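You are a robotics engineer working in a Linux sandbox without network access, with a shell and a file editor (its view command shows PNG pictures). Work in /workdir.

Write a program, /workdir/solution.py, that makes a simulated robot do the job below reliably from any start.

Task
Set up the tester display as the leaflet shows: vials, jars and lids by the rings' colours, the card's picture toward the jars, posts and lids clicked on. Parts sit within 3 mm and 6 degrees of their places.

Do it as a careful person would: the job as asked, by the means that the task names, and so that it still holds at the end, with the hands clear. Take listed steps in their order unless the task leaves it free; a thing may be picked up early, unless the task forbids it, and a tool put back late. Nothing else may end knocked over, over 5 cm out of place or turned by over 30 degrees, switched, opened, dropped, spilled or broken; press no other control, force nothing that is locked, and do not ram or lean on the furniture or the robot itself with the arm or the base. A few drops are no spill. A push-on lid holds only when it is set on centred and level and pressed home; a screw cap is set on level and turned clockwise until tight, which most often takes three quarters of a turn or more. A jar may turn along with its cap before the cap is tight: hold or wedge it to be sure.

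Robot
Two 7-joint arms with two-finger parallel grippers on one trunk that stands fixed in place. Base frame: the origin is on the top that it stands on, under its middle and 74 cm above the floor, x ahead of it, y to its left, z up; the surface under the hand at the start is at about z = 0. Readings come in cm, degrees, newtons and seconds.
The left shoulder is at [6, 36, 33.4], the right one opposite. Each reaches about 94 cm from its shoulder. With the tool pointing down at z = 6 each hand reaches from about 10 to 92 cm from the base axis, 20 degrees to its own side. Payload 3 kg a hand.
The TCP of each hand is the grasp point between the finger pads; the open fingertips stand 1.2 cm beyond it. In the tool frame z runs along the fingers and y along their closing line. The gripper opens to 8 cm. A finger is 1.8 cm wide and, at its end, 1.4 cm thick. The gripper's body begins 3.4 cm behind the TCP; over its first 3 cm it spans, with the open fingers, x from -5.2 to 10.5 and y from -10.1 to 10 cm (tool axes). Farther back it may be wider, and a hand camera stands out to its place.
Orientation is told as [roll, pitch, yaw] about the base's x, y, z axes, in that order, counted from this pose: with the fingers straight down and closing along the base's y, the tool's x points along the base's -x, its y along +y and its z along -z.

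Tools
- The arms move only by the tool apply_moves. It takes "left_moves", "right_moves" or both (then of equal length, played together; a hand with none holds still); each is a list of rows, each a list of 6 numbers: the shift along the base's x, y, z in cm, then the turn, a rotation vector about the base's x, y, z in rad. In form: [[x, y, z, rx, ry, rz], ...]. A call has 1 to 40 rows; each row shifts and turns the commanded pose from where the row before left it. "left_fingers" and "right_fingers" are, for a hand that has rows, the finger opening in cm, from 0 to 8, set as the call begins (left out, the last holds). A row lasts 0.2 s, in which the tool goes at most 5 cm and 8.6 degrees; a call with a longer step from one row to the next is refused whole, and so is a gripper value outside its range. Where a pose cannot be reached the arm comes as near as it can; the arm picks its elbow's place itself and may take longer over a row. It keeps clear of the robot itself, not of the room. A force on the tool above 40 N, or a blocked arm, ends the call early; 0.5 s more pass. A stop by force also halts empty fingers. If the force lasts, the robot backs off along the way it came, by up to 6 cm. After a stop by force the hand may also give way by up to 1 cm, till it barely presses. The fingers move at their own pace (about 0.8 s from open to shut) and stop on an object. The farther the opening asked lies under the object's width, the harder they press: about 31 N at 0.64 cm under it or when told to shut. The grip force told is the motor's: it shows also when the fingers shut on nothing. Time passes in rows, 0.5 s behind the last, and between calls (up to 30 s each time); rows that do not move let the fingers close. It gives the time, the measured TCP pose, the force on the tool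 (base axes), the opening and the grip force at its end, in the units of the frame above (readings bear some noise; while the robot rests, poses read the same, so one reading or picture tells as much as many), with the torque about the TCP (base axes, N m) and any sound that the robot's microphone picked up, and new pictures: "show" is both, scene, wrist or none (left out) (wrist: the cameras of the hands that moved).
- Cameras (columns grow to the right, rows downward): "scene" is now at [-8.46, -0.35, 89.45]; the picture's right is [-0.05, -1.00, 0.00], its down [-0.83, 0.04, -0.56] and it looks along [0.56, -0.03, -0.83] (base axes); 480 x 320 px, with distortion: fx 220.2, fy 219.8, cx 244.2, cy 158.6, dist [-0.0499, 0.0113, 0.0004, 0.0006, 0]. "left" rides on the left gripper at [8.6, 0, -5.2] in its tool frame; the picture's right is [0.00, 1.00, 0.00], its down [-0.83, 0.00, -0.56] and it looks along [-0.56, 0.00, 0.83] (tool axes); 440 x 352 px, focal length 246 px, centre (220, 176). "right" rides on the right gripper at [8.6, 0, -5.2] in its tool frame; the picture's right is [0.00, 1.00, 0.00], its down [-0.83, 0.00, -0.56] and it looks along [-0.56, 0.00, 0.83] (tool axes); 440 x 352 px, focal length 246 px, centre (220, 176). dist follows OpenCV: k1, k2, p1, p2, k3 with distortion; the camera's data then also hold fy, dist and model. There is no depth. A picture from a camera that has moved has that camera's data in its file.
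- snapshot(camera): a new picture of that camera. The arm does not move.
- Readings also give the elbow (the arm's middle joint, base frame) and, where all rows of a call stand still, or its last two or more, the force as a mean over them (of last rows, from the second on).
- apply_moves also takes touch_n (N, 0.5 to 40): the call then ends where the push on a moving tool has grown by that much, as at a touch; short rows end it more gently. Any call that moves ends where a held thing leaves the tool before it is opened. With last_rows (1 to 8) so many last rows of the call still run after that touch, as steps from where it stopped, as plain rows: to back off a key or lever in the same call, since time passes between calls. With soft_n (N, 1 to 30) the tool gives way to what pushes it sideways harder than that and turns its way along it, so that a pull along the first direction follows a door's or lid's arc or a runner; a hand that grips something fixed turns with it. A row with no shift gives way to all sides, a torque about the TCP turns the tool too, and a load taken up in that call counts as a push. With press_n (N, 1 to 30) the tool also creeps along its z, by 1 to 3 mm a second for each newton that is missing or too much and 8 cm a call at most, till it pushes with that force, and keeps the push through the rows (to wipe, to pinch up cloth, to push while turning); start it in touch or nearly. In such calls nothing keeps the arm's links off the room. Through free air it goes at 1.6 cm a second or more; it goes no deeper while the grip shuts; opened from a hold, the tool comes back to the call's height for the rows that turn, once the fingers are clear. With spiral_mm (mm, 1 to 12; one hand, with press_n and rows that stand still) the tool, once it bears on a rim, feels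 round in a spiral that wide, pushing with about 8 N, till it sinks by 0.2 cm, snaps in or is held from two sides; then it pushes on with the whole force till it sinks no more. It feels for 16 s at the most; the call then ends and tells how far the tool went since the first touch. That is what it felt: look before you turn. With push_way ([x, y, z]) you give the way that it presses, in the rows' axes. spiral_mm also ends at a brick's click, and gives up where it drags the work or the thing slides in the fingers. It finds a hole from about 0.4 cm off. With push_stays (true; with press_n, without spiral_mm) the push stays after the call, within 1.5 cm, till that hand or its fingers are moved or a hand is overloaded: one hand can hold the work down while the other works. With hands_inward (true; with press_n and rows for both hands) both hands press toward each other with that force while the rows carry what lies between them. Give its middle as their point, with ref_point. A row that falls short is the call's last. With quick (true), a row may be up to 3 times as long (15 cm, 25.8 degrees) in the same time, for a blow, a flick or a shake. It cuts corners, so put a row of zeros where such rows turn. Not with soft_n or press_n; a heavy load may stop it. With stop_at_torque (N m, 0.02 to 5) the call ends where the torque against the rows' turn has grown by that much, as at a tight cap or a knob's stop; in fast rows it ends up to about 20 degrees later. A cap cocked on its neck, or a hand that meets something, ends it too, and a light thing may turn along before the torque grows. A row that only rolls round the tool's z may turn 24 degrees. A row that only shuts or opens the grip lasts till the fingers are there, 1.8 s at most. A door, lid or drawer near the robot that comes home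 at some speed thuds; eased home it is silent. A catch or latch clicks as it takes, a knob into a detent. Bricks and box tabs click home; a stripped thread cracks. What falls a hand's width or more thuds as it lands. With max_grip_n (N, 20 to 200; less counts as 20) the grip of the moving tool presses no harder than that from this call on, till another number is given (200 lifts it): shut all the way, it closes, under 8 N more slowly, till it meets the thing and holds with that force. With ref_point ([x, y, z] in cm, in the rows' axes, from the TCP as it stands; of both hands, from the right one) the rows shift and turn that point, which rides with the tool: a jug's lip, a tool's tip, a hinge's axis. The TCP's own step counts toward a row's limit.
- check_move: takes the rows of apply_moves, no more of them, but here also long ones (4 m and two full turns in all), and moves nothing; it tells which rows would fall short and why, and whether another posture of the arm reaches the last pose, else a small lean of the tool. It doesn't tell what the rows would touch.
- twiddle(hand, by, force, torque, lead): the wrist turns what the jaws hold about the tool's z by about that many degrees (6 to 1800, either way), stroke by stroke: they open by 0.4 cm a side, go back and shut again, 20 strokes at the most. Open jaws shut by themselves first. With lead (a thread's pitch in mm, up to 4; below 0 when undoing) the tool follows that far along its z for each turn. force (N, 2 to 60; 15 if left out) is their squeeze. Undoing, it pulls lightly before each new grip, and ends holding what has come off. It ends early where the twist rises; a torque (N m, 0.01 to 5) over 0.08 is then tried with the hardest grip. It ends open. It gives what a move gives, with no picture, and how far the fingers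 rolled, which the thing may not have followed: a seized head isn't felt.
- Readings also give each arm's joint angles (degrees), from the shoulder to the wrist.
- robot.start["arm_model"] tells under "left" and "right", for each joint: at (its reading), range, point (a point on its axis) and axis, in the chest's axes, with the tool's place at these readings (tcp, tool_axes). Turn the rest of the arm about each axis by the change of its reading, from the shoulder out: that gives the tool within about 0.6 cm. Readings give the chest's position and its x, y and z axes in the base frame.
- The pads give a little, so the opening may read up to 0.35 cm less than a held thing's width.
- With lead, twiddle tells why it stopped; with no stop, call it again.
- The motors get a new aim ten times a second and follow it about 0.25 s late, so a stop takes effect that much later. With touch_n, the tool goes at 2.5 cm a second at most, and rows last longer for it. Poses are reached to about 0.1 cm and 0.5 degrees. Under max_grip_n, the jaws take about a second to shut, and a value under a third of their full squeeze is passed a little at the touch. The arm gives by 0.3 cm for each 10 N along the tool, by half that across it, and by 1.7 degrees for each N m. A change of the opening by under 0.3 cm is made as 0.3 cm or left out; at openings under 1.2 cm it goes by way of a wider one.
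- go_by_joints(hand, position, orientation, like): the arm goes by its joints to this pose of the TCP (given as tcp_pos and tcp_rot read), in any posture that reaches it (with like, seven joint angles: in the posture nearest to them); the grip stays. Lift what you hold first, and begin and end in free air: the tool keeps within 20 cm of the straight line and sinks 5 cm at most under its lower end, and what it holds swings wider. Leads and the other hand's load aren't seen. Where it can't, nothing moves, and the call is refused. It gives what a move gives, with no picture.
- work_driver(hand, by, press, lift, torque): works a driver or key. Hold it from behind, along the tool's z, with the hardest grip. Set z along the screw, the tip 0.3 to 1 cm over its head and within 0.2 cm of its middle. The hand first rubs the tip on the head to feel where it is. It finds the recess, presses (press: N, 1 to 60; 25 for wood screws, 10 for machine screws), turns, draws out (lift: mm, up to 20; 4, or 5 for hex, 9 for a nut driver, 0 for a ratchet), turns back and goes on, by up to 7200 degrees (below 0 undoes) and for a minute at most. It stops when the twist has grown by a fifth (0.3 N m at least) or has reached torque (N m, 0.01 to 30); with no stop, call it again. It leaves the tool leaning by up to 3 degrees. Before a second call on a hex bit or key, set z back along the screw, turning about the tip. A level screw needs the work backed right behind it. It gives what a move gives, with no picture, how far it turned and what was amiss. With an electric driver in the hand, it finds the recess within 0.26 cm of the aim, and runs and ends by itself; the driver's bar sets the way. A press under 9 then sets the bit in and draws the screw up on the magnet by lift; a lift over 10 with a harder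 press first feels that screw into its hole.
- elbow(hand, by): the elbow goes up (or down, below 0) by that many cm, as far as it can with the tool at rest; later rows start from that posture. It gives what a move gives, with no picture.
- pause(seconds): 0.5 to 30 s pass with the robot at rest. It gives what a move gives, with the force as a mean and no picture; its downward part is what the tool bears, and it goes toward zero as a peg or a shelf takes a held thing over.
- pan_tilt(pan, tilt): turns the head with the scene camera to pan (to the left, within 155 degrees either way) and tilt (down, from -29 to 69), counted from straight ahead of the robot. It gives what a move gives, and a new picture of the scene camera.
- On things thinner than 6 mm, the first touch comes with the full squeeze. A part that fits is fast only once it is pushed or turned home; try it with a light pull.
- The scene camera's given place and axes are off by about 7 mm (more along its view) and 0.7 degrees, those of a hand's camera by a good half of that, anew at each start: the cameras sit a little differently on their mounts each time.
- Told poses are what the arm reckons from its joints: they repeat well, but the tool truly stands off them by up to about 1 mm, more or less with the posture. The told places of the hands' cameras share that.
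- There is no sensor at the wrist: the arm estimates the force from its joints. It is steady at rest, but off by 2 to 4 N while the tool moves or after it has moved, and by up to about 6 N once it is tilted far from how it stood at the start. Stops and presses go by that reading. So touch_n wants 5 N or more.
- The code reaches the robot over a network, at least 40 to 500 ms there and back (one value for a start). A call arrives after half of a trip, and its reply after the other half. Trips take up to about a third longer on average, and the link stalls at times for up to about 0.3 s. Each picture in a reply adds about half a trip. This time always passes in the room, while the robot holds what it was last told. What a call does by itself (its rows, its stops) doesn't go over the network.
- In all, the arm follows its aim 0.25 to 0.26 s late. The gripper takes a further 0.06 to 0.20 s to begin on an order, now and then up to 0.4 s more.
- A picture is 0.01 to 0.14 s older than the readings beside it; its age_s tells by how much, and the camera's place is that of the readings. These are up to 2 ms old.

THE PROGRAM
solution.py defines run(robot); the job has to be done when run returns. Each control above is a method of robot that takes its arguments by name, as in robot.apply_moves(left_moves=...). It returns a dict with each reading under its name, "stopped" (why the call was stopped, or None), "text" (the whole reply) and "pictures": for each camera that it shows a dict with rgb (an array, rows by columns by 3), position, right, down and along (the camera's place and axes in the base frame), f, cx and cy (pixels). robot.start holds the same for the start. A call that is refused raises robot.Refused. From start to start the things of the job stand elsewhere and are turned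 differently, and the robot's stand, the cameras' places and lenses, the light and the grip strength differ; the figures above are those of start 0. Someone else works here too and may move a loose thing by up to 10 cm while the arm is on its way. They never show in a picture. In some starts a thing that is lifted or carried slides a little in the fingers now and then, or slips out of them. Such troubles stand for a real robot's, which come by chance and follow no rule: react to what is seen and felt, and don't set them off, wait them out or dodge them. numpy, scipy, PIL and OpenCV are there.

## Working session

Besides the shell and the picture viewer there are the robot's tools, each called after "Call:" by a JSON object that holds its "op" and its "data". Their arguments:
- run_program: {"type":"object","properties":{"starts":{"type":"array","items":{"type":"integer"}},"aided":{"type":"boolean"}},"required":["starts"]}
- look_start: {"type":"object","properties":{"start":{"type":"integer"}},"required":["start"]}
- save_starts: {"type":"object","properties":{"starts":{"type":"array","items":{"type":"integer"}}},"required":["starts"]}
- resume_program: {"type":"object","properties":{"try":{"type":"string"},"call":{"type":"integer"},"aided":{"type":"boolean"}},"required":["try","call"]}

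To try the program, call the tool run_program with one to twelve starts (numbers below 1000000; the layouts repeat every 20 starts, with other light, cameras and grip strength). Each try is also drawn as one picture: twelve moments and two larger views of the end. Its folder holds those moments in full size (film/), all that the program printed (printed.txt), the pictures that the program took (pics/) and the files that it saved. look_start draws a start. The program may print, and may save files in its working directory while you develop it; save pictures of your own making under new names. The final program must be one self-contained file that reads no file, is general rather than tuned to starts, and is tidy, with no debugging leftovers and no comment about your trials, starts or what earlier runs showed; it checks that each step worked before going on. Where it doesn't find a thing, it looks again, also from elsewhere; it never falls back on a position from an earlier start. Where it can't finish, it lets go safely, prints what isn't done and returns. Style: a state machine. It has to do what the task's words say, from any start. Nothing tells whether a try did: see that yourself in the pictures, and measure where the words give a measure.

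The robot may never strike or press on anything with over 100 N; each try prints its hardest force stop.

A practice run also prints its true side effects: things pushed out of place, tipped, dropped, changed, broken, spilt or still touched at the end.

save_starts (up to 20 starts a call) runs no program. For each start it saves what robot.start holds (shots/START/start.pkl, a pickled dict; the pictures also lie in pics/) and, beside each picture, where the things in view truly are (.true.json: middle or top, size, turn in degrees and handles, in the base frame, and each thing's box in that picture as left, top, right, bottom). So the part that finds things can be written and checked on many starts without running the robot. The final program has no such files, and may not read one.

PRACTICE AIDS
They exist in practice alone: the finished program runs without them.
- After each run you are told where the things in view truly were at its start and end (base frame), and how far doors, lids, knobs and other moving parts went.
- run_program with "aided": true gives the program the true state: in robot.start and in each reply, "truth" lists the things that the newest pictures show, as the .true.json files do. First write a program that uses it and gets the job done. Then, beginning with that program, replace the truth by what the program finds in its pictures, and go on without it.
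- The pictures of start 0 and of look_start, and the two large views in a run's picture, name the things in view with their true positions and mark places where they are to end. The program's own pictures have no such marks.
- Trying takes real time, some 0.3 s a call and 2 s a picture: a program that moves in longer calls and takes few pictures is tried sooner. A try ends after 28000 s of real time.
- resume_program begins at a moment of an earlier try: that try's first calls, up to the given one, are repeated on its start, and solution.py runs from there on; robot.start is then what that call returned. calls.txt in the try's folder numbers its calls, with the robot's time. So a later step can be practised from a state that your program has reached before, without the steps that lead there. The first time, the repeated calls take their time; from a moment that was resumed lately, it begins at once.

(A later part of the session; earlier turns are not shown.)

```bash
cd /workdir/dev && cat p3_vision.py
```

```text
# ----------------------------------------------------------------------------------- vision

CHANNELS = (*COLOURS, "coloured", "wood", "neutral", "light")


@cache
def look_of(paint):
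    """What a paint is expected to show in a view's channels: on a side, and on a face that looks up."""
    if paint and paint.startswith("dark"):
        return [look[:-1] + [-0.6] for look in look_of(paint.split()[1])]
    lights = {"white": (0.3, 1.0), "grey": (-0.5, 0.3), "shade": (-0.6, -0.6), "black": (-1.3, -1.3), "steel": (0.2, 0.2),
              "wood": (-0.5, 0.3)}.get(paint, (0.0, 0.0))
    blends = {None: {"wood": 0.4, "neutral": 0.6}, "print": {"teal": 0.45, "neutral": 0.55},
              "pale": {"teal": 0.22, "wood": 0.2, "neutral": 0.58}}
    shares = blends.get(paint, {paint if paint in CHANNELS else "neutral": 1.0})
    return [[shares.get(channel, 0.0) for channel in CHANNELS[:-1]] + [light] for light in lights]


def looks_along(shape, pose, eye, rays):
    """How far off a posed shape is along each ray (inf beside it), and what the channels should show there."""
    reach, index, face = shape.cast(apply(inverse(pose), eye), rays @ pose[:3, :3])
    upward = np.abs(pose[2, :3]).argmax()
    lit = face == (upward if shape.symmetry or upward == 2 else 0)
    looks = np.array([look_of(solid.paint) for solid in shape.solids] + [look_of(None)])
    return reach, looks[index, lit.astype(int)]


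def ramp(value, start, end):
    return np.clip((value - start) / (end - start), 0, 1)


def white_balance(rgb):
    """Channel gains that turn the prevailing colour of a picture, that of the table, into grey."""
    pixels = rgb[rgb.shape[0] // 12:rgb.shape[0] * 2 // 3].reshape(-1, 3).astype(float)
    pixels = pixels[(pixels.max(axis=1) < 235) & (pixels.min(axis=1) > 25)]
    tints = np.log(pixels) - np.log(pixels).mean(axis=1, keepdims=True)
    tint = np.median(tints, axis=0)
    for reach in (0.2, 0.12, 0.08):
        off = np.linalg.norm(tints - tint, axis=1)
        tint = np.median(tints[off <= max(reach, np.percentile(off, 10))], axis=0)
    return np.exp(tint.max() - tint)


class View:
    """A picture, the camera's pose, and for each pixel how much it looks like each paint."""

    def __init__(self, picture, gains, mount=None):
        rgb, self.focal = np.asarray(picture["rgb"], np.uint8), picture["f"]
        self.centre = np.array([picture["cx"], picture["cy"]]) - 0.5
        if picture.get("dist") is not None:
            ideal = np.array([[self.focal, 0, self.centre[0]], [0, self.focal, self.centre[1]], [0, 0, 1]])
            lens = ideal.copy()
            lens[1, 1] = picture.get("fy", self.focal)
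            rgb = cv2.undistort(rgb, lens, np.asarray(picture["dist"], float), None, ideal)
        axes = Rotation.from_matrix(np.array([picture[key] for key in ("right", "down", "along")]).T)
        self.told = pose_of(picture["position"], axes.as_matrix())
        self.pose = self.told if mount is None else self.told @ mount
        self.size = np.array(rgb.shape[1::-1])
        self.linear = (rgb.astype(np.float32) / 255) ** 2
        self.channels, self.yellow = self.classify(cv2.GaussianBlur(rgb.astype(np.float32) / 255, (0, 0), 0.6), gains)
        self.blurred, self.blockers = {}, []

    @staticmethod
    def classify(rgb, gains):
        burnt, rgb = ramp(rgb, 0.92, 0.98), rgb * gains.astype(np.float32)
        likely = rgb.max(axis=2, keepdims=True).repeat(3, axis=2)       # what an over-exposed channel would show
        likely[..., 0] = np.maximum(likely[..., 0], 1.7 * rgb[..., 1] - 0.7 * rgb[..., 2])
        rgb = rgb + burnt * (likely - rgb)
        hue = cv2.cvtColor(rgb, cv2.COLOR_RGB2HSV)[..., 0]
        strength = np.ptp(rgb, axis=2) / (rgb.max(axis=2) + 0.04)

        def tint(middle, width, faint):
            return ramp(np.abs(wrap(hue - middle)), 1.7 * width, width) * ramp(strength, faint, faint + 0.2)

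        warm = tint(28, 13, 0.2)
        deep = ramp((rgb[..., 0] - rgb[..., 1]) / (rgb[..., 0] + 0.04), 0.31, 0.42)
        colours = [tint(338, 16, 0.12), tint(168, 25, 0.12), warm * deep, tint(272, 22, 0.1)]
        light = np.log(rgb.mean(axis=2) + 0.05)
        channels = [*colours, np.max(colours, axis=0), warm * (1 - deep), ramp(strength, 0.42, 0.17), light]
        return np.stack(channels, axis=-1).astype(np.float32), tint(50, 5, 0.55)

    @property
    def eye(self):
        return self.pose[:3, 3]

    def project(self, points):
        local = (points - self.eye) @ self.pose[:3, :3]
        return local[..., :2] / np.maximum(local[..., 2:], 1e-3) * self.focal + self.centre

    def rays_through(self, pixels):
        return unit(np.column_stack([(pixels - self.centre) / self.focal, np.ones(len(pixels))]) @ self.pose[:3, :3].T)

    def inside(self, pixels, margin=3):
        return np.all((pixels > margin) & (pixels < self.size - 1 - margin), axis=-1)

    def channels_at(self, pixels, blur=0):
        if blur not in self.blurred:
            self.blurred[blur] = cv2.blur(self.channels, (2 * blur + 1, 2 * blur + 1))
        pixels = np.clip(pixels + 0.5, 0, self.size - 1).astype(np.int32)
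        return self.blurred[blur].reshape(-1, len(CHANNELS)).take(pixels[..., 1] * self.size[0] + pixels[..., 0], axis=0)

    def near_paint(self, points, paint, pixels):
        size = 2 * int(pixels) + 1
        mask = cv2.dilate((self.channels[..., CHANNELS.index(paint)] > 0.5).astype(np.uint8), np.ones((size, size)))
        column, row = np.rint(self.project(points)).astype(int).T
        return mask[row, column] > 0

    def may_hide(self, shape, pose, bodies):
        """Those of the bodies, and of the view's own blockers, that are in line with a shape."""
        def cone(shape, pose):
            toward = apply(pose, shape.middle) - self.eye
            return unit(toward), np.arcsin(min(1.0, (shape.radius + 1) / np.linalg.norm(toward)))

        axis, width = cone(shape, pose)
        bodies = [(body, *cone(*body)) for body in [*self.blockers, *bodies]]
        return [body for body, toward, wide in bodies if toward @ axis > np.cos(min(np.pi, width + wide))]

    def meets(self, points, bodies):
        """On the rays through these points: how far behind each the nearest body is, and its look."""
        rays, reach = unit(points - self.eye), np.linalg.norm(points - self.eye, axis=1)
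        nearest, looks = np.full(len(points), np.inf), np.zeros((len(points), len(CHANNELS)))
        for shape, pose in bodies:
            toward = apply(pose, shape.middle) - self.eye
            near = np.flatnonzero(toward @ toward - (rays @ toward) ** 2 < shape.radius ** 2)
            if len(near):
                met, look = looks_along(shape, pose, self.eye, rays[near])
                nearer = met < nearest[near]
                nearest[near[nearer]], looks[near[nearer]] = met[nearer], look[nearer]
        return nearest - reach, looks


@dataclass
class Outline:
    """Points on the lines that a shape shows to an eye, in the shape's frame."""
    points: np.ndarray
    across: np.ndarray      # unit vectors across the lines, square to the line of sight
    length: np.ndarray      # less than 1 for foreshortened lines
    looks: np.ndarray       # what the channels should show on either side
    depth: np.ndarray       # how far behind the line the shape is on that side (inf beside it)

    @property
    def step(self):
        return self.looks[:, 0] - self.looks[:, 1]

    @property
    def matters(self):
        return np.minimum((self.step ** 2).sum(axis=1), 1) * self.length

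    def only(self, keep):
        return Outline(*(values[keep] for values in vars(self).values()))

    def distinct(self):
        return self.only(((self.step ** 2).sum(axis=1) > 0.12) & (self.matters > 0.03))


def outline_of(shape, pose, eye, spacing, blur):
    points, tangents = shape.edges(apply(inverse(pose), eye), spacing)
    sights = points - apply(inverse(pose), eye)
    across = np.cross(unit(sights), tangents)
    across, length = unit(across), np.linalg.norm(across, axis=1)

    def either_side(offset):
        rays = unit(sights[:, None] + across[:, None] * [[offset], [-offset]]).reshape(-1, 3)
        met, looks = looks_along(shape, pose, eye, rays @ pose[:3, :3].T)
        return met.reshape(-1, 2) - np.linalg.norm(sights, axis=1)[:, None], looks.reshape(-1, 2, len(CHANNELS))

    behind, sharp = either_side(0.015)
    shows = (np.abs(behind).min(axis=1) < 0.3) & (behind.max(axis=1) > -0.1)
    points, sights, across, length, sharp = (values[shows] for values in (points, sights, across, length, sharp))
    behind, looks = either_side(blur)
    outline = Outline(points, across, length, looks, behind)
    return outline.only(((sharp[:, 0] - sharp[:, 1] - 0.5 * outline.step) * outline.step).sum(axis=1) > 0).distinct()


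def evidence(step, measured):
    """How well measured changes across lines agree with the expected ones, 1 at best."""
    return np.clip(np.einsum("...c,...c", unit(step).astype(np.float32), measured) / 0.6, -0.5, 1)


@dataclass
class Match:
    pose: np.ndarray
    quality: float = 0.0        # the share of the outline in view that the picture bears out
    in_view: float = 0.0        # the share of the outline that is in the picture and not hidden
    painted: float = 0.0        # how well the shape's own paints show within it
    covariance: np.ndarray = None

    @property
    def score(self):
        """How sure it is that this is the thing, when nothing says that it should be here."""
        return self.quality * self.painted * min(1.0, 0.25 + self.in_view / 1.2)


def find_edges(view, outline, pose, reach):
    """Looks across the outline for edges: their offsets in pixels, their weights, the normals."""
    points = apply(pose, outline.points)
    pixels = view.project(points)
    normals = unit(view.project(points + 0.01 * outline.across @ pose[:3, :3].T) - pixels)
    offsets = np.arange(-reach - 1.5, reach + 1.6, 0.5)
    line = pixels[:, None] + normals[:, None] * offsets[:, None]
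    along = normals[:, None, ::-1] * [0.8, -0.8]
    profile = sum(cv2.remap(view.linear, (line + k * along).astype(np.float32), None, cv2.INTER_CUBIC,
                            borderMode=cv2.BORDER_REPLICATE) for k in (-1, 0, 1)) / 3
    slope = np.linalg.norm(profile[:, 2:] - profile[:, :-2], axis=2)
    before, middle, after = slope[:, 1:-3], slope[:, 2:-2], slope[:, 3:-1]
    level = np.linalg.norm(profile[:, 6:] + profile[:, :-6], axis=2) / 2 + 0.02
    channels = view.channels_at(line)
    agrees = evidence(outline.step[:, None], channels[:, 6:] - channels[:, :-6])
    weight = (middle >= before) & (middle > after)
    weight = weight * ramp(middle / level, 0.03, 0.2) * ramp(agrees, 0.0, 0.4)
    best = (weight * np.exp(-(offsets[3:-3] / (reach + 0.5)) ** 2)).argmax(axis=1)
    at = np.arange(len(best)), best
    bend = np.minimum(before[at] - 2 * middle[at] + after[at], -1e-9)
    return offsets[3:-3][best] + np.clip(0.25 * (before[at] - after[at]) / bend, -0.3, 0.3), weight[at], normals


def visible_outline(view, shape, pose, bodies):
    """The part of a shape's outline that the view should show among the bodies, and its share of the whole."""
    pixel = max(np.linalg.norm(apply(pose, shape.middle) - view.eye), 8.0) / view.focal
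    whole = outline_of(shape, pose, view.eye, 3 * pixel, 1.3 * pixel)
    sides = whole.points[:, None] + whole.across[:, None] * [[2.5 * pixel], [-2.5 * pixel]]
    behind, backdrop = view.meets(apply(pose, sides).reshape(-1, 3), bodies)
    behind, backdrop = behind.reshape(-1, 2), backdrop.reshape(whole.looks.shape)
    covered = behind < whole.depth - 2 * pixel
    whole.looks, whole.depth = np.where(covered[..., None], backdrop, whole.looks), np.where(covered, np.inf, whole.depth)
    shows = view.inside(view.project(apply(pose, whole.points))) & (behind.min(axis=1) > -0.25 - 5 * pixel)
    wood = CHANNELS.index("wood")
    on_board = np.isinf(whole.depth) & (view.channels_at(view.project(apply(pose, sides)))[..., wood] > 0.5)
    blends_in = (on_board & (whole.looks[:, ::-1, wood] == 1)).any(axis=1)
    return whole.only(shows & ~blends_in).distinct(), shows.mean() if len(shows) else 0.0


def bias_of(view, shape, pose):
    """The covariance of what no number of edge points averages out: blur, shading and the camera's own error."""
    sight = apply(pose, shape.middle) - view.eye
    distance, size = np.linalg.norm(sight), np.sort(shape.half)[1:].mean()
    edge = 0.01 + 0.25 * distance / view.focal
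    about_middle = covariance_of([0.03 + 0.003 * distance] * 3 + [0.1 + np.degrees(edge / size)] * 3)
    about_middle[:3, :3] += np.outer(sight, sight) * (edge / size) ** 2
    to_origin = np.eye(6)
    to_origin[:3, 3:] = np.cross(np.eye(3), pose[:3, :3] @ shape.middle)
    return to_origin @ about_middle @ to_origin.T


def fit(view, shape, anchor, doubt, blockers=(), reaches=(5, 3, 2, 1.5, 1.5), start=None):
    """Moves a shape, within the covariance `doubt` of a pose, until its outline lies on the picture's edges."""
    pose, stiffness = anchor if start is None else start, np.linalg.inv(doubt)
    blockers = view.may_hide(shape, pose, blockers)
    for reach in reaches:
        outline, in_view = visible_outline(view, shape, pose, blockers)
        if len(outline.points) < 12:
            return Match(pose)
        offsets, weights, normals = find_edges(view, outline, pose, reach)
        points = apply(pose, outline.points)
        pixels = view.project(points)
        shifts = np.column_stack([((view.project(points + 1e-4 * axis) - pixels) * normals).sum(axis=1) / 1e-4
                                  for axis in np.eye(3)])
        jacobian = np.hstack([shifts, np.cross(points - pose[:3, 3], shifts)])
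        trust = weights * outline.matters
        trust = trust / 0.3 ** 2 / max(1.0, np.sqrt(trust.sum() / 10))
        twist, pull = np.zeros(6), stiffness @ twist_between(pose, anchor)
        for slack in np.geomspace(reach, max(0.5, reach / 4), 5):
            robust = trust / (1 + ((offsets - jacobian @ twist) / slack) ** 2) ** 2
            covariance = np.linalg.inv(jacobian.T @ (jacobian * robust[:, None]) + stiffness)
            twist = covariance @ (jacobian.T @ (robust * offsets) + pull)
        pose = nudged(pose, twist)
    on_edge = np.minimum(2 * weights, 1) * ramp(np.abs(offsets - jacobian @ twist), 1.3, 0.6)
    pinning = outline.matters[:, None] * outline.across ** 2
    pinned = ((on_edge @ pinning + 1) / (pinning.sum(axis=0) + 1))[shape.half.argmax()]
    sides = view.channels_at(pixels[:, None] + normals[:, None] * np.array([1.5, -1.5])[:, None])
    own = np.isfinite(outline.depth)
    paints = outline.looks[own][:, :-1].argmax(axis=1)
    shown = sides[own][np.arange(len(paints)), paints]
    painted = min([1.0] + [np.mean(shown[paints == paint]) + 2.0 / np.sum(paints == paint) for paint in np.unique(paints)])
    quality = np.average(on_edge, weights=outline.matters) * ramp(pinned, -0.2, 0.5)
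    return Match(pose, quality, in_view, ramp(painted, 0.0, 0.35), covariance + bias_of(view, shape, pose))


def best_fit(view, shape, pose, doubt, blockers=()):
    """As `fit`, but tried from all round the pose where the outline may have caught on a wrong edge."""
    best = fit(view, shape, pose, doubt, blockers)
    if best.quality < 0.93 and best.in_view > 0.1:
        step = 4 * np.linalg.norm(apply(pose, shape.skin) - view.eye, axis=1).min() / view.focal
        for shift in ((0, 0, 0), (1, 0, 0), (-1, 0, 0), (0, 1, 0), (0, -1, 0)):
            match = fit(view, shape, pose, doubt, blockers, (2.5, 2, 1.5, 1.5), shifted(pose, step * np.array(shift)))
            best = match if match.quality > best.quality + 0.02 else best
    return best


def within_outline(view, shape, pose, bodies):
    """Pixels at which a shape should show among the bodies, its look there, and that of what is behind it."""
    corners = np.clip(view.project(apply(pose, shape.skin)), 0, view.size)
    pixels = np.stack(np.meshgrid(*np.linspace(corners.min(axis=0), corners.max(axis=0), 16).T), axis=-1).reshape(-1, 2)
    rays = view.rays_through(pixels)
    reach, looks = looks_along(shape, pose, view.eye, rays)
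    met = np.flatnonzero(np.isfinite(reach) & view.inside(pixels))
    behind, backdrop = view.meets(view.eye + rays[met] * reach[met, None], view.may_hide(shape, pose, bodies))
    shows = behind > -0.3
    return pixels[met[shows]], looks[met[shows]], backdrop[shows]


def has_colour(view, shape, pose, bodies, paint):
    """False if another colour prevails within a shape's outline. At its edges, purple on wood passes for pink."""
    pixels, looks, _ = within_outline(view, shape, pose, bodies)
    channel = CHANNELS.index(paint)
    votes = (view.channels_at(pixels[looks[:, channel] > 0.5], blur=1)[:, :len(COLOURS)] ** 2).sum(axis=0)
    return votes.max() < votes[channel] + 1


def stands_out(view, shape, pose, bodies, paint):
    """False if other bodies of the same paint account for what is seen within a shape's outline as well as it does."""
    pixels, looks, backdrop = within_outline(view, shape, pose, bodies)
    channel = CHANNELS.index(paint)
    seen = ramp(view.channels_at(pixels)[:, channel], 0.05, 0.5)
    gains = np.abs(seen - backdrop[:, channel]) - np.abs(seen - looks[:, channel])
    return backdrop[:, channel].sum() < 0.25 * len(gains) or gains.sum() > 0.06 * len(gains)


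def template_of(shape, pose, eye, slack):
    """A thinned outline for searching, kept for eyes that look from about the same direction."""
    toward = apply(inverse(pose), eye) - shape.middle
    key = (np.abs(pose[2, :3]).argmax(), round(np.degrees(np.arctan2(toward[1], toward[0])) / 15), round(np.log(slack) * 3),
           round(np.degrees(np.arccos(unit(toward)[2])) / 8), round(np.log(np.linalg.norm(toward)) * 4))
    if key not in shape.templates:
        outline = outline_of(shape, pose, eye, slack, 0.7 * slack)
        draw = np.random.default_rng(0).random(len(outline.matters)) ** (1 / outline.matters)
        shape.templates[key] = outline.only(np.argsort(-draw)[:96])
    return shape.templates[key]


def grid(middle, radius, step, height):
    line = np.arange(-radius, radius + step / 2, step)
    x, y = np.meshgrid(line, line)
    return np.stack([x + middle[0], y + middle[1], 0 * x + height], axis=-1)[np.hypot(x, y) <= radius + step]


def best_places(found, count):
    """Of (score, x, y, yaw), the best few that are apart from each other."""
    places = []
    for _, *place in sorted(found, reverse=True):
        if len(places) < count and all(np.hypot(*np.subtract(place, other)[:2]) > 2 for other in places):
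            places.append(place)
    return places


def search_rims(view, rims, height, middle, radius, count=3):
    """The likeliest (x, y, yaw) of a pattern of thin white lines at a height, given as points (x, y, weight)."""
    cell, margin = 0.25, 14.0
    ridges = cv2.morphologyEx(np.sqrt(view.linear).min(axis=2), cv2.MORPH_TOPHAT, np.ones((11, 11)))
    line = np.arange(-radius - margin, radius + margin, cell)
    x, y = np.meshgrid(line + middle[0], line + middle[1])
    pixels = view.project(np.stack([x, y, 0 * x + height], axis=-1)).astype(np.float32)
    level = cv2.remap(ramp(ridges, 0.06, 0.35), pixels, None, cv2.INTER_LINEAR)
    level = cv2.dilate(level, np.ones((3, 3))) - 0.7 * cv2.blur(level, (13, 13))
    found, bins = [], np.arange(-margin - cell / 2, margin + cell, cell)
    for yaw in range(0, 180, 2):
        across, along = (rims[:, :2] @ turn("z", yaw)[:2, :2].T).T
        kernel = np.histogram2d(along, across, bins, weights=rims[:, 2])[0]
        agrees = cv2.filter2D(level, -1, kernel, borderType=cv2.BORDER_CONSTANT)
        best = agrees.argmax()
        found.append((agrees.flat[best], x.flat[best], y.flat[best], yaw))
    return best_places(found, count)


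def search_lying(view, shape, rest, middle, radius, count=3):
    """As `search`, for a grey bar on its side. It is found by its plain upper face, whatever lies around it."""
    rest = upright(0, 0, 0, -np.degrees(np.arctan2(rest[1, 2], rest[0, 2]))) @ rest
    rest = shifted(rest, -apply(rest, shape.middle) * [1, 1, 0])
    cell, found, corner = 0.2, [], apply(rest, shape.skin).max(axis=0)
    line = np.arange(-radius - corner[0], radius + corner[0], cell)
    level = np.stack([*np.meshgrid(line, line), np.full((len(line), len(line)), corner[2])], axis=-1)
    long, wide = np.rint(corner[:2] / cell).astype(int).tolist()
    for yaw in range(0, 180, 5):
        points = apply(upright(*middle[:2], 0, yaw), level)
        pixels = view.project(points)
        seen = view.channels_at(pixels)[..., CHANNELS.index("neutral"):]
        across, along = (ramp(np.abs(np.gradient(seen, axis=axis)).sum(axis=2), 0.015, 0.05) for axis in (0, 1))
        sides = cv2.blur(cv2.dilate(across, np.ones((3, 1))), (2 * long - 1, 1))
        ends = cv2.blur(cv2.dilate(along, np.ones((1, 3))), (1, 2 * wide - 1))
        plain = cv2.blur(seen[..., 0] * (1 - np.maximum(across, along)) * view.inside(pixels), (2 * long - 5, 2 * wide - 5))
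        agrees = plain * np.roll(sides, wide, 0) * np.roll(sides, -wide, 0) * (np.roll(ends, long, 1) + np.roll(ends, -long, 1))
        best = agrees.argmax()
        found.append((agrees.flat[best], *points.reshape(-1, 3)[best, :2], yaw))
    return [upright(x, y, 0, yaw + flip) @ rest for x, y, yaw in best_places(found, count) for flip in (0, 180)]


def search(view, shape, rest, middle, radius, paint=None, gain=1.0, count=4):
    """The likeliest poses of a shape that rests as in `rest`, turned anyhow, within `radius` of `middle`."""
    centre = apply(rest, shape.middle)
    rest = shifted(rest, -centre * [1, 1, 0])
    distance = np.linalg.norm(view.eye - [middle[0], middle[1], centre[2]])
    slack = max(2 * distance / view.focal, shape.radius / 14)
    spots = grid(middle, radius, 1.4 * slack, centre[2])
    spots = spots[view.inside(view.project(spots))]
    if paint is not None:
        spots = spots[view.near_paint(spots, paint, shape.half[:2].max() * view.focal / distance)]
    period = shape.symmetry if abs(rest[2, 2]) > 0.999 else 360
    span = np.linalg.norm(apply(rest, shape.skin)[:, :2], axis=1).max()
    yaws = np.linspace(0, period, max(1, int(np.radians(period) * span / slack / 1.2)), endpoint=False)
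    tiles = np.floor(spots[:, :2] / (0.3 * distance))
    found = []
    for tile in np.unique(tiles, axis=0):
        for yaw in yaws:
            origins, turned = spots[(tiles == tile).all(axis=1)] * [1, 1, 0], upright(0, 0, 0, yaw) @ rest
            template = template_of(shape, turned, view.eye - origins.mean(axis=0), slack)
            points, across = apply(turned, template.points), slack * template.across @ turned[:3, :3].T
            total, blur = np.zeros(len(origins)), int(0.8 * slack * view.focal / np.linalg.norm(view.eye - origins[0]))
            for stage, keep in ((slice(0, 16), 20 + len(origins) // 8), (slice(16, 48), 10), (slice(48, 96), 2)):
                ahead, behind = (view.project(origins[:, None] + points[stage] + side * across[stage]) for side in (1, -1))
                agrees = evidence(template.step[stage], gain * (view.channels_at(ahead, blur) - view.channels_at(behind, blur)))
                total = total + np.where(view.inside(ahead), agrees, 0.15).sum(axis=1)
                best = np.argsort(-total)[:keep]
                origins, total = origins[best], total[best]
            found += [(score / max(len(points), 24), shifted(turned, origin)) for score, origin in zip(total, origins)]
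    poses = []
    for _, pose in sorted(found, key=lambda entry: -entry[0]):
        if len(poses) < count and all(shape.separation(pose, other) > 4 * slack for other in poses):
            poses.append(pose)
    return poses
```

```bash
cd /workdir/dev && cat p4_arm.py p5_world.py | cut -c1-135 | head -330
```

```text
# ------------------------------------------------------------------------------------- arms

FLYING_HEIGHT = 34.0                # above everything on the table
PARTS_HEIGHT = 19.0                 # above the parts and the display
STILL = np.zeros((1, 6))


class Trouble(Exception):
    """A step did not work out."""


def heading_of(tool):
    return float(np.degrees(np.arctan2(-tool[0, 1], tool[1, 1])))


def apart(tool, other):
    """How far two tool poses lie apart, a turn counting as it does 10 cm off its axis."""
    twist = twist_between(tool, other)
    return np.linalg.norm(twist[:3]) + 10 * np.linalg.norm(twist[3:])


def backed_off(tool, distance):
    return shifted(tool, -distance * tool[:3, 2])


class Arm:
    """One arm: its kinematics, its latest readings and its plain moves."""

    def __init__(self, robot, name):
        self.robot, self.name = robot, name
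        model = robot.start["arm_model"][name]
        chest = pose_of(robot.start["chest position"], np.array(robot.start["chest axes"]).T)
        self.zero, self.limits = np.array(model["at"]), np.array(model["range"])
        self.axes, self.points = unit(model["axis"]) @ chest[:3, :3].T, apply(chest, model["point"])
        self.tool = chest @ pose_of(model["tcp"], Rotation.from_matrix(np.array(model["tool_axes"]).T).as_matrix())
        self.shoulder = self.points[1]
        self.gains, self.mount = np.ones(3), np.eye(4)
        self.other = None
        self.held = self.hold = None        # the thing in the fingers, and its pose in the tool's frame
        self.parked = self.heard_click = False
        self.read(robot.start)
        self.aim = self.pose                # the commanded pose, which the tool follows within a dead band

    def read(self, reply):
        def reading(key):
            return np.array(reply[f"{self.name}_{key}"], float)

        self.pose = pose_of(reading("tcp_pos"), turn("xyz", reading("tcp_rot")) @ TOOL_DOWN)
        self.joints, self.gap = reading("joint angles"), float(reading("finger_gap"))
        self.heard_click |= any(sound in str(reply.get("heard")) for sound in ("snap", "click"))
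        if self.held:
            self.held.pose = self.pose @ self.hold
        return reply

    def forward(self, joints):
        """The tool's pose at these joint angles, and each joint's axis and a point on it."""
        moved, axes, points = np.eye(4), [], []
        for axis, point, angle in zip(self.axes, self.points, np.radians(joints - self.zero)):
            axes.append(moved[:3, :3] @ axis)
            points.append(apply(moved, point))
            spin = cv2.Rodrigues(axis * angle)[0]
            moved = moved @ pose_of(point - spin @ point, spin)
        return moved @ self.tool, np.array(axes), np.array(points)

    def bearing_of(self, tool):
        wrist = apply(tool, (0, 0, -20)) - self.shoulder
        return float(np.degrees(np.arctan2(wrist[1], wrist[0])))

    def solve(self, goal):
        """The joint angles that reach a tool pose with the elbow up, or None."""
        joints = np.array([self.bearing_of(goal) * self.axes[0, 2], 15, 0, 115, 0, 55, 0])
        joints[6] = (heading_of(goal) - heading_of(self.forward(joints)[0])) * np.sign(self.axes[6, 2])
        moving = [0, 1, 3, 4, 5, 6]
        for _ in range(20):
            tool, axes, points = self.forward(joints)
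            error = twist_between(tool, goal) * [1, 1, 1, 30, 30, 30]
            if np.abs(error).max() < 0.1:
                joints[6] = wrap(joints[6] - self.limits[6].mean()) + self.limits[6].mean()
                return joints if self.leeway(joints) > 0 else None
            jacobian = np.hstack([np.cross(axes, tool[:3, 3] - points), 30 * axes])[moving].T
            step = np.linalg.solve(jacobian.T @ jacobian + np.eye(6), jacobian.T @ error)
            joints[moving] += np.degrees(step) / max(1.0, np.abs(step).max() / 0.5)
        return None

    def leeway(self, joints):
        """By how many degrees a posture stays off the joints' limits, the stretched arm and the overturned wrist."""
        return min((joints - self.limits[:, 0]).min() - 3, (self.limits[:, 1] - joints).min() - 3,
                   joints[3] - 35, 122 - abs(joints[4]))

    def swing(self, start, goal):
        """The change of heading from the tool's present pose to a goal that keeps the wrist in range."""
        change, joints = wrap(heading_of(goal) - heading_of(start)), self.solve(goal)
        if joints is None:
            return change
        likely = self.bearing_of(goal) - self.bearing_of(start) + (joints[6] - self.joints[6]) * np.sign(self.axes[6, 2])
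        return likely + wrap(change - likely)

    def line(self, start, goal, step=4.0, angle=8.0):
        """Tool poses from `start` to `goal`, at most `step` cm and `angle` degrees apart."""
        swing = self.swing(start, goal)
        rest = twist_between(start, pose_of(goal[:3, 3], turn("z", -swing) @ goal[:3, :3]))
        count = int(max(np.linalg.norm(rest[:3]) / step, (abs(swing) + np.degrees(np.linalg.norm(rest[3:]))) / angle)) + 1
        return [nudged(nudged(start, share * rest), [0, 0, 0, 0, 0, share * np.radians(swing)])
                for share in np.linspace(0, 1, count + 1)]

    def play(self, rows, fingers=None, **options):
        if fingers is not None:
            options[f"{self.name}_fingers"] = float(np.clip(fingers, 0, 8))
        self.parked = False
        for first in range(0, len(rows), 40):
            batch = np.array(rows[first:first + 40])
            reply = self.read(self.robot.apply_moves(**{f"{self.name}_moves": batch.tolist()}, **options))
            for row in batch:
                self.aim = nudged(self.aim, row)
            if reply["stopped"] or "press_n" in options or self.miss(self.aim) > 0.5:
                self.aim = self.pose
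                break
        return reply

    def steer(self, goal, step=4.0, **options):
        poses = self.line(self.aim, goal, step)
        return self.play([twist_between(*pair) for pair in zip(poses, poses[1:])], **options)

    def miss(self, goal):
        return apart(self.pose, goal)

    def glide(self, goal, step=4.0, **options):
        """Goes straight to a pose through free air."""
        for _ in range(2):
            reply = self.steer(goal, step, **options)
            if reply["stopped"]:
                raise Trouble(f"the {self.name} hand was stopped: {reply['stopped']}")
            if self.miss(goal) < 0.5:
                return
        raise Trouble(f"the {self.name} hand does not reach its goal")

    def rise(self, height, step=4.0):
        """Goes up to a height, straight for as long as it is among the parts."""
        if self.pose[2, 3] < height - 0.5:
            goal = self.within_reach(self.aim, height)
            if self.pose[2, 3] < PARTS_HEIGHT < height and self.miss(raised(goal, self.pose[2, 3])) > 1.0:
                self.glide(self.within_reach(self.aim, PARTS_HEIGHT), step)
            self.glide(goal, step)

    def within_reach(self, tool, height):
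        """The tool pose at another height, drawn off the other shoulder and into the arm's range if need be."""
        away = (tool[:3, 3] - self.shoulder * [1, -1, 1]) * [1, 1, 0]
        tool = shifted(raised(tool, height), (height > PARTS_HEIGHT) * max(0.0, 28 - np.linalg.norm(away)) * unit(away))
        outward = (tool[:3, 3] - self.shoulder) * [1, 1, 0]
        poses = [shifted(tool, share * (55 * unit(outward) - outward)) for share in np.linspace(0, 0.6, 7)]
        return next((pose for pose in poses if self.solve(pose) is not None), tool)

    def go_by_joints(self, goal, joints):
        orientation = Rotation.from_matrix(goal[:3, :3] @ TOOL_DOWN).as_euler("xyz", degrees=True)
        self.read(self.robot.go_by_joints(hand=self.name, position=goal[:3, 3].tolist(),
                                          orientation=orientation.tolist(), like=joints.tolist()))
        self.aim, self.parked = goal if self.miss(goal) < 0.5 else self.pose, False

    def fly(self, goal):
        """Takes the empty hand over everything to above a goal, and the elbow up; a refused swing goes in two."""
        self.rise(FLYING_HEIGHT)
        for spin in np.radians([0, 15, -15]):       # the wrist's range ends a little differently up there
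            above = self.within_reach(nudged(goal, [0, 0, 0, 0, 0, spin]), max(FLYING_HEIGHT, goal[2, 3]))
            joints = self.solve(above)
            if joints is not None:
                break
        else:
            raise Trouble(f"the {self.name} hand has no posture for its goal")
        try:
            self.go_by_joints(above, joints)
        except self.robot.Refused:
            halfway = (self.joints + joints) / 2
            self.go_by_joints(self.within_reach(self.forward(halfway)[0], FLYING_HEIGHT + 4), halfway)
            self.glide(above)

    def park(self):
        """Swings the arm out to its own side."""
        if not self.parked:
            bearing = 35 * np.sign(self.shoulder[1])
            place = self.shoulder * [1, 1, 0] + turn("z", bearing) @ [44, 0, 42]
            self.fly(pose_of(place, tool_axes(bearing)))
            self.parked = True

    def set_fingers(self, opening):
        self.play(STILL, fingers=opening)

    def touch_down(self, goal, newtons=7.0, step=0.25):
        """Goes toward a pose until it touches something; tells whether it did."""
        return bool(self.steer(goal, step, touch_n=newtons)["stopped"])

    def lower(self, goal):
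        """Goes down to a pose through air that should be free, ready to stop at a touch."""
        self.glide(goal, step=0.5, touch_n=15)

    def press(self, newtons, seconds, **options):
        """Keeps up a downward push of that strength."""
        self.play(STILL.repeat(round(5 * seconds), axis=0), press_n=newtons, push_way=[0, 0, -1], **options)

    def picture(self):
        return self.robot.snapshot(camera=self.name)["pictures"][self.name]

    def view(self, picture=None):
        view = View(picture or self.picture(), self.gains, self.mount)
        view.blockers = [(fingers_shape(self.gap), self.pose)]
        return view


# ------------------------------------------------------------------------------------ world

WORK_RADIUS = 55.0                  # the parts lie within this distance of the plinth
REACH = 100.0                       # and within this distance of the robot
LOOSE = covariance_of((0.8, 0.8, 0.4, 3, 3, 8))
IN_HOLDER = covariance_of((0.8, 0.8, 0.06, 0.3, 0.3, 6))
STANDING = covariance_of((0.5, 0.5, 0.08, 0.2, 0.2, 2))
SEATED = covariance_of((0.15, 0.15, 0.04, 0.3, 0.3, 1))
CERTAIN, SURE, LIKELY = 0.8, 0.6, 0.45      # scores that end a search, that make a find, and that bear out a guess


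@dataclass(eq=False)
class Thing:
    kind: str
    shape: Shape
    colour: str = None
    base: "Thing" = None            # what it is to be set on
    seat: np.ndarray = None         # its place there, in the base's frame
    pose: np.ndarray = None
    doubt: np.ndarray = None        # the pose's covariance, in the thing's own axes
    score: float = 0.0              # of the match that found it; 0 while it is missing
    placed: bool = False
    clicked: bool = False
    dropped: bool = False
    tries: int = 0
    shunned: tuple = ()             # tool poses at which a step with it went wrong

    def __str__(self):
        return f"{self.colour} {self.kind}" if self.colour else self.kind

    @property
    def middle(self):
        return apply(self.pose, self.shape.middle)

    @property
    def looseness(self):
        """How far from a guess, and from its way of resting, the thing may be found."""
        return {"plinth": STANDING, "card": IN_HOLDER}.get(self.kind, LOOSE)

    def seat_pose(self):
        """Its place on its base, turned as nearly as may be to how it is now."""
        return self.shape.nearest_alike(self.base.pose @ self.seat, self.pose)

    def is_seated(self, pose):
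        """Whether the thing sits in its place when it is at that pose. A click has proved the last millimetres."""
        twist = twist_between(self.shape.nearest_alike(self.base.pose @ self.seat, pose), pose)
        errors = np.linalg.norm(twist[:2]) / 0.3, abs(twist[2]) / 0.3, np.degrees(np.linalg.norm(twist[3:])) / 5
        return max(errors) < (4 if self.clicked else 1)

    def believe(self, pose, covariance):
        frame = np.kron(np.eye(2), pose[:3, :3])
        self.pose, self.doubt = pose, frame.T @ covariance @ frame

    def observe(self, match):
        """Blends a match into the estimate, or starts afresh from it where the two disagree."""
        pose, covariance = match.pose, match.covariance
        if self.score:
            frame = np.kron(np.eye(2), self.pose[:3, :3])
            known = frame @ self.doubt @ frame.T
            twist, weight = twist_between(self.pose, pose), np.linalg.inv(known + covariance)
            if twist @ weight @ twist < 25:
                pose, covariance = nudged(self.pose, known @ weight @ twist), known - known @ weight @ known
        self.believe(pose, covariance)
        self.score = max(self.score, match.score)

    def resting_pose(self):
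        """The estimate without a tilt that is too small to be real; a round thing that lies has -x up."""
        pose, axis = self.pose, self.pose[:3, 2]
        if np.linalg.norm(axis[:2]) * self.shape.radius < 0.15:
            pose = pose_of(axes=turn("z", yaw_of(pose)) @ turn("x", 180 * (axis[2] < 0)))
        elif tilt_of(pose) >= 45 and not self.shape.symmetry:
            pose = pose_of(axes=turn("z", np.degrees(np.arctan2(axis[1], axis[0]))) @ turn("y", tilt_of(pose)))
        return pose_of(self.middle - pose[:3, :3] @ self.shape.middle, pose[:3, :3])


def rests_of(thing):
    """The ways in which a thing may rest on the table or a board, the usual one first."""
    tilts = [0]
    if thing.kind == "vial" or (thing.kind in ("post", "jar", "lid") and thing.tries):
        tilts += [90]
    if thing.kind in ("jar", "lid") and (thing.dropped or thing.tries > 1):
        tilts += [180]
    if thing.dropped:
        tilts += [25, 155, 65, 115] if 180 in tilts else [25, 65]
    axes = [turn(axis, tilt) for tilt in tilts for axis in ("yx" if tilt and thing.shape.symmetry else "y")]
    return [pose_of((0, 0, BOARD_TOP / 2 - (thing.shape.skin @ each[2]).min()), each) for each in axes]


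def shows_picture(view, pose):
    """Whether the card's picture is on its side of -y; None if the view is too flat to tell."""
    eye = apply(inverse(pose), view.eye)
    x, z = np.meshgrid(np.linspace(-8.5, 8.5, 18), np.linspace(3.2, 7.6, 6))
    points = np.column_stack([x.ravel(), np.full(x.size, 0.2 * np.sign(eye[1])), z.ravel()])
    pixels = view.project(apply(pose, points))
    clear = view.inside(pixels) & (view.meets(apply(pose, points), view.blockers)[0] > 0)
    if abs(unit(eye - points.mean(axis=0))[1]) < 0.25 or clear.mean() < 0.5:
        return None
    return bool((view.channels_at(pixels[clear])[:, CHANNELS.index("teal")].mean() > 0.2) == (eye[1] < 0))


def slot_at_foot(view, pose, before):
    """Whether a lying post is the other way round: by the dark lines at its slot, or else by its pose before."""
    x, y = np.sign(apply(inverse(pose), view.eye)[:2])
    across, along = np.meshgrid(np.linspace(-0.7, 0.7, 15), np.linspace(-1, 1, 13))
    slit = np.stack([0 * along + 1.3 * x, across, 6.9 + 0.4 * along], axis=-1)
    seam = np.stack([0.9 * along, 0 * along + 0.9 * y, SLOT_FLOOR + across], axis=-1)

    def darkness(points, width):
        light = view.channels_at(view.project(apply(pose, points)))[..., CHANNELS.index("light")].mean(axis=0)
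        return max(0.0, (np.minimum(light[:-2 * width], light[2 * width:]) - light[width:-width]).max())

    top, foot = (darkness(slit * [1, 1, sense] + [0, 0, end], 4) + 10 * darkness(seam * [1, 1, sense] + [0, 0, end], 2)
                 for sense, end in ((1, 0), (-1, 8)))
    if abs(top - foot) > 0.12:
        return foot > top
    return before is not None and pose[:3, 2] @ before[:3, 2] < 0


class World:
    """What is known to be on the table."""
```

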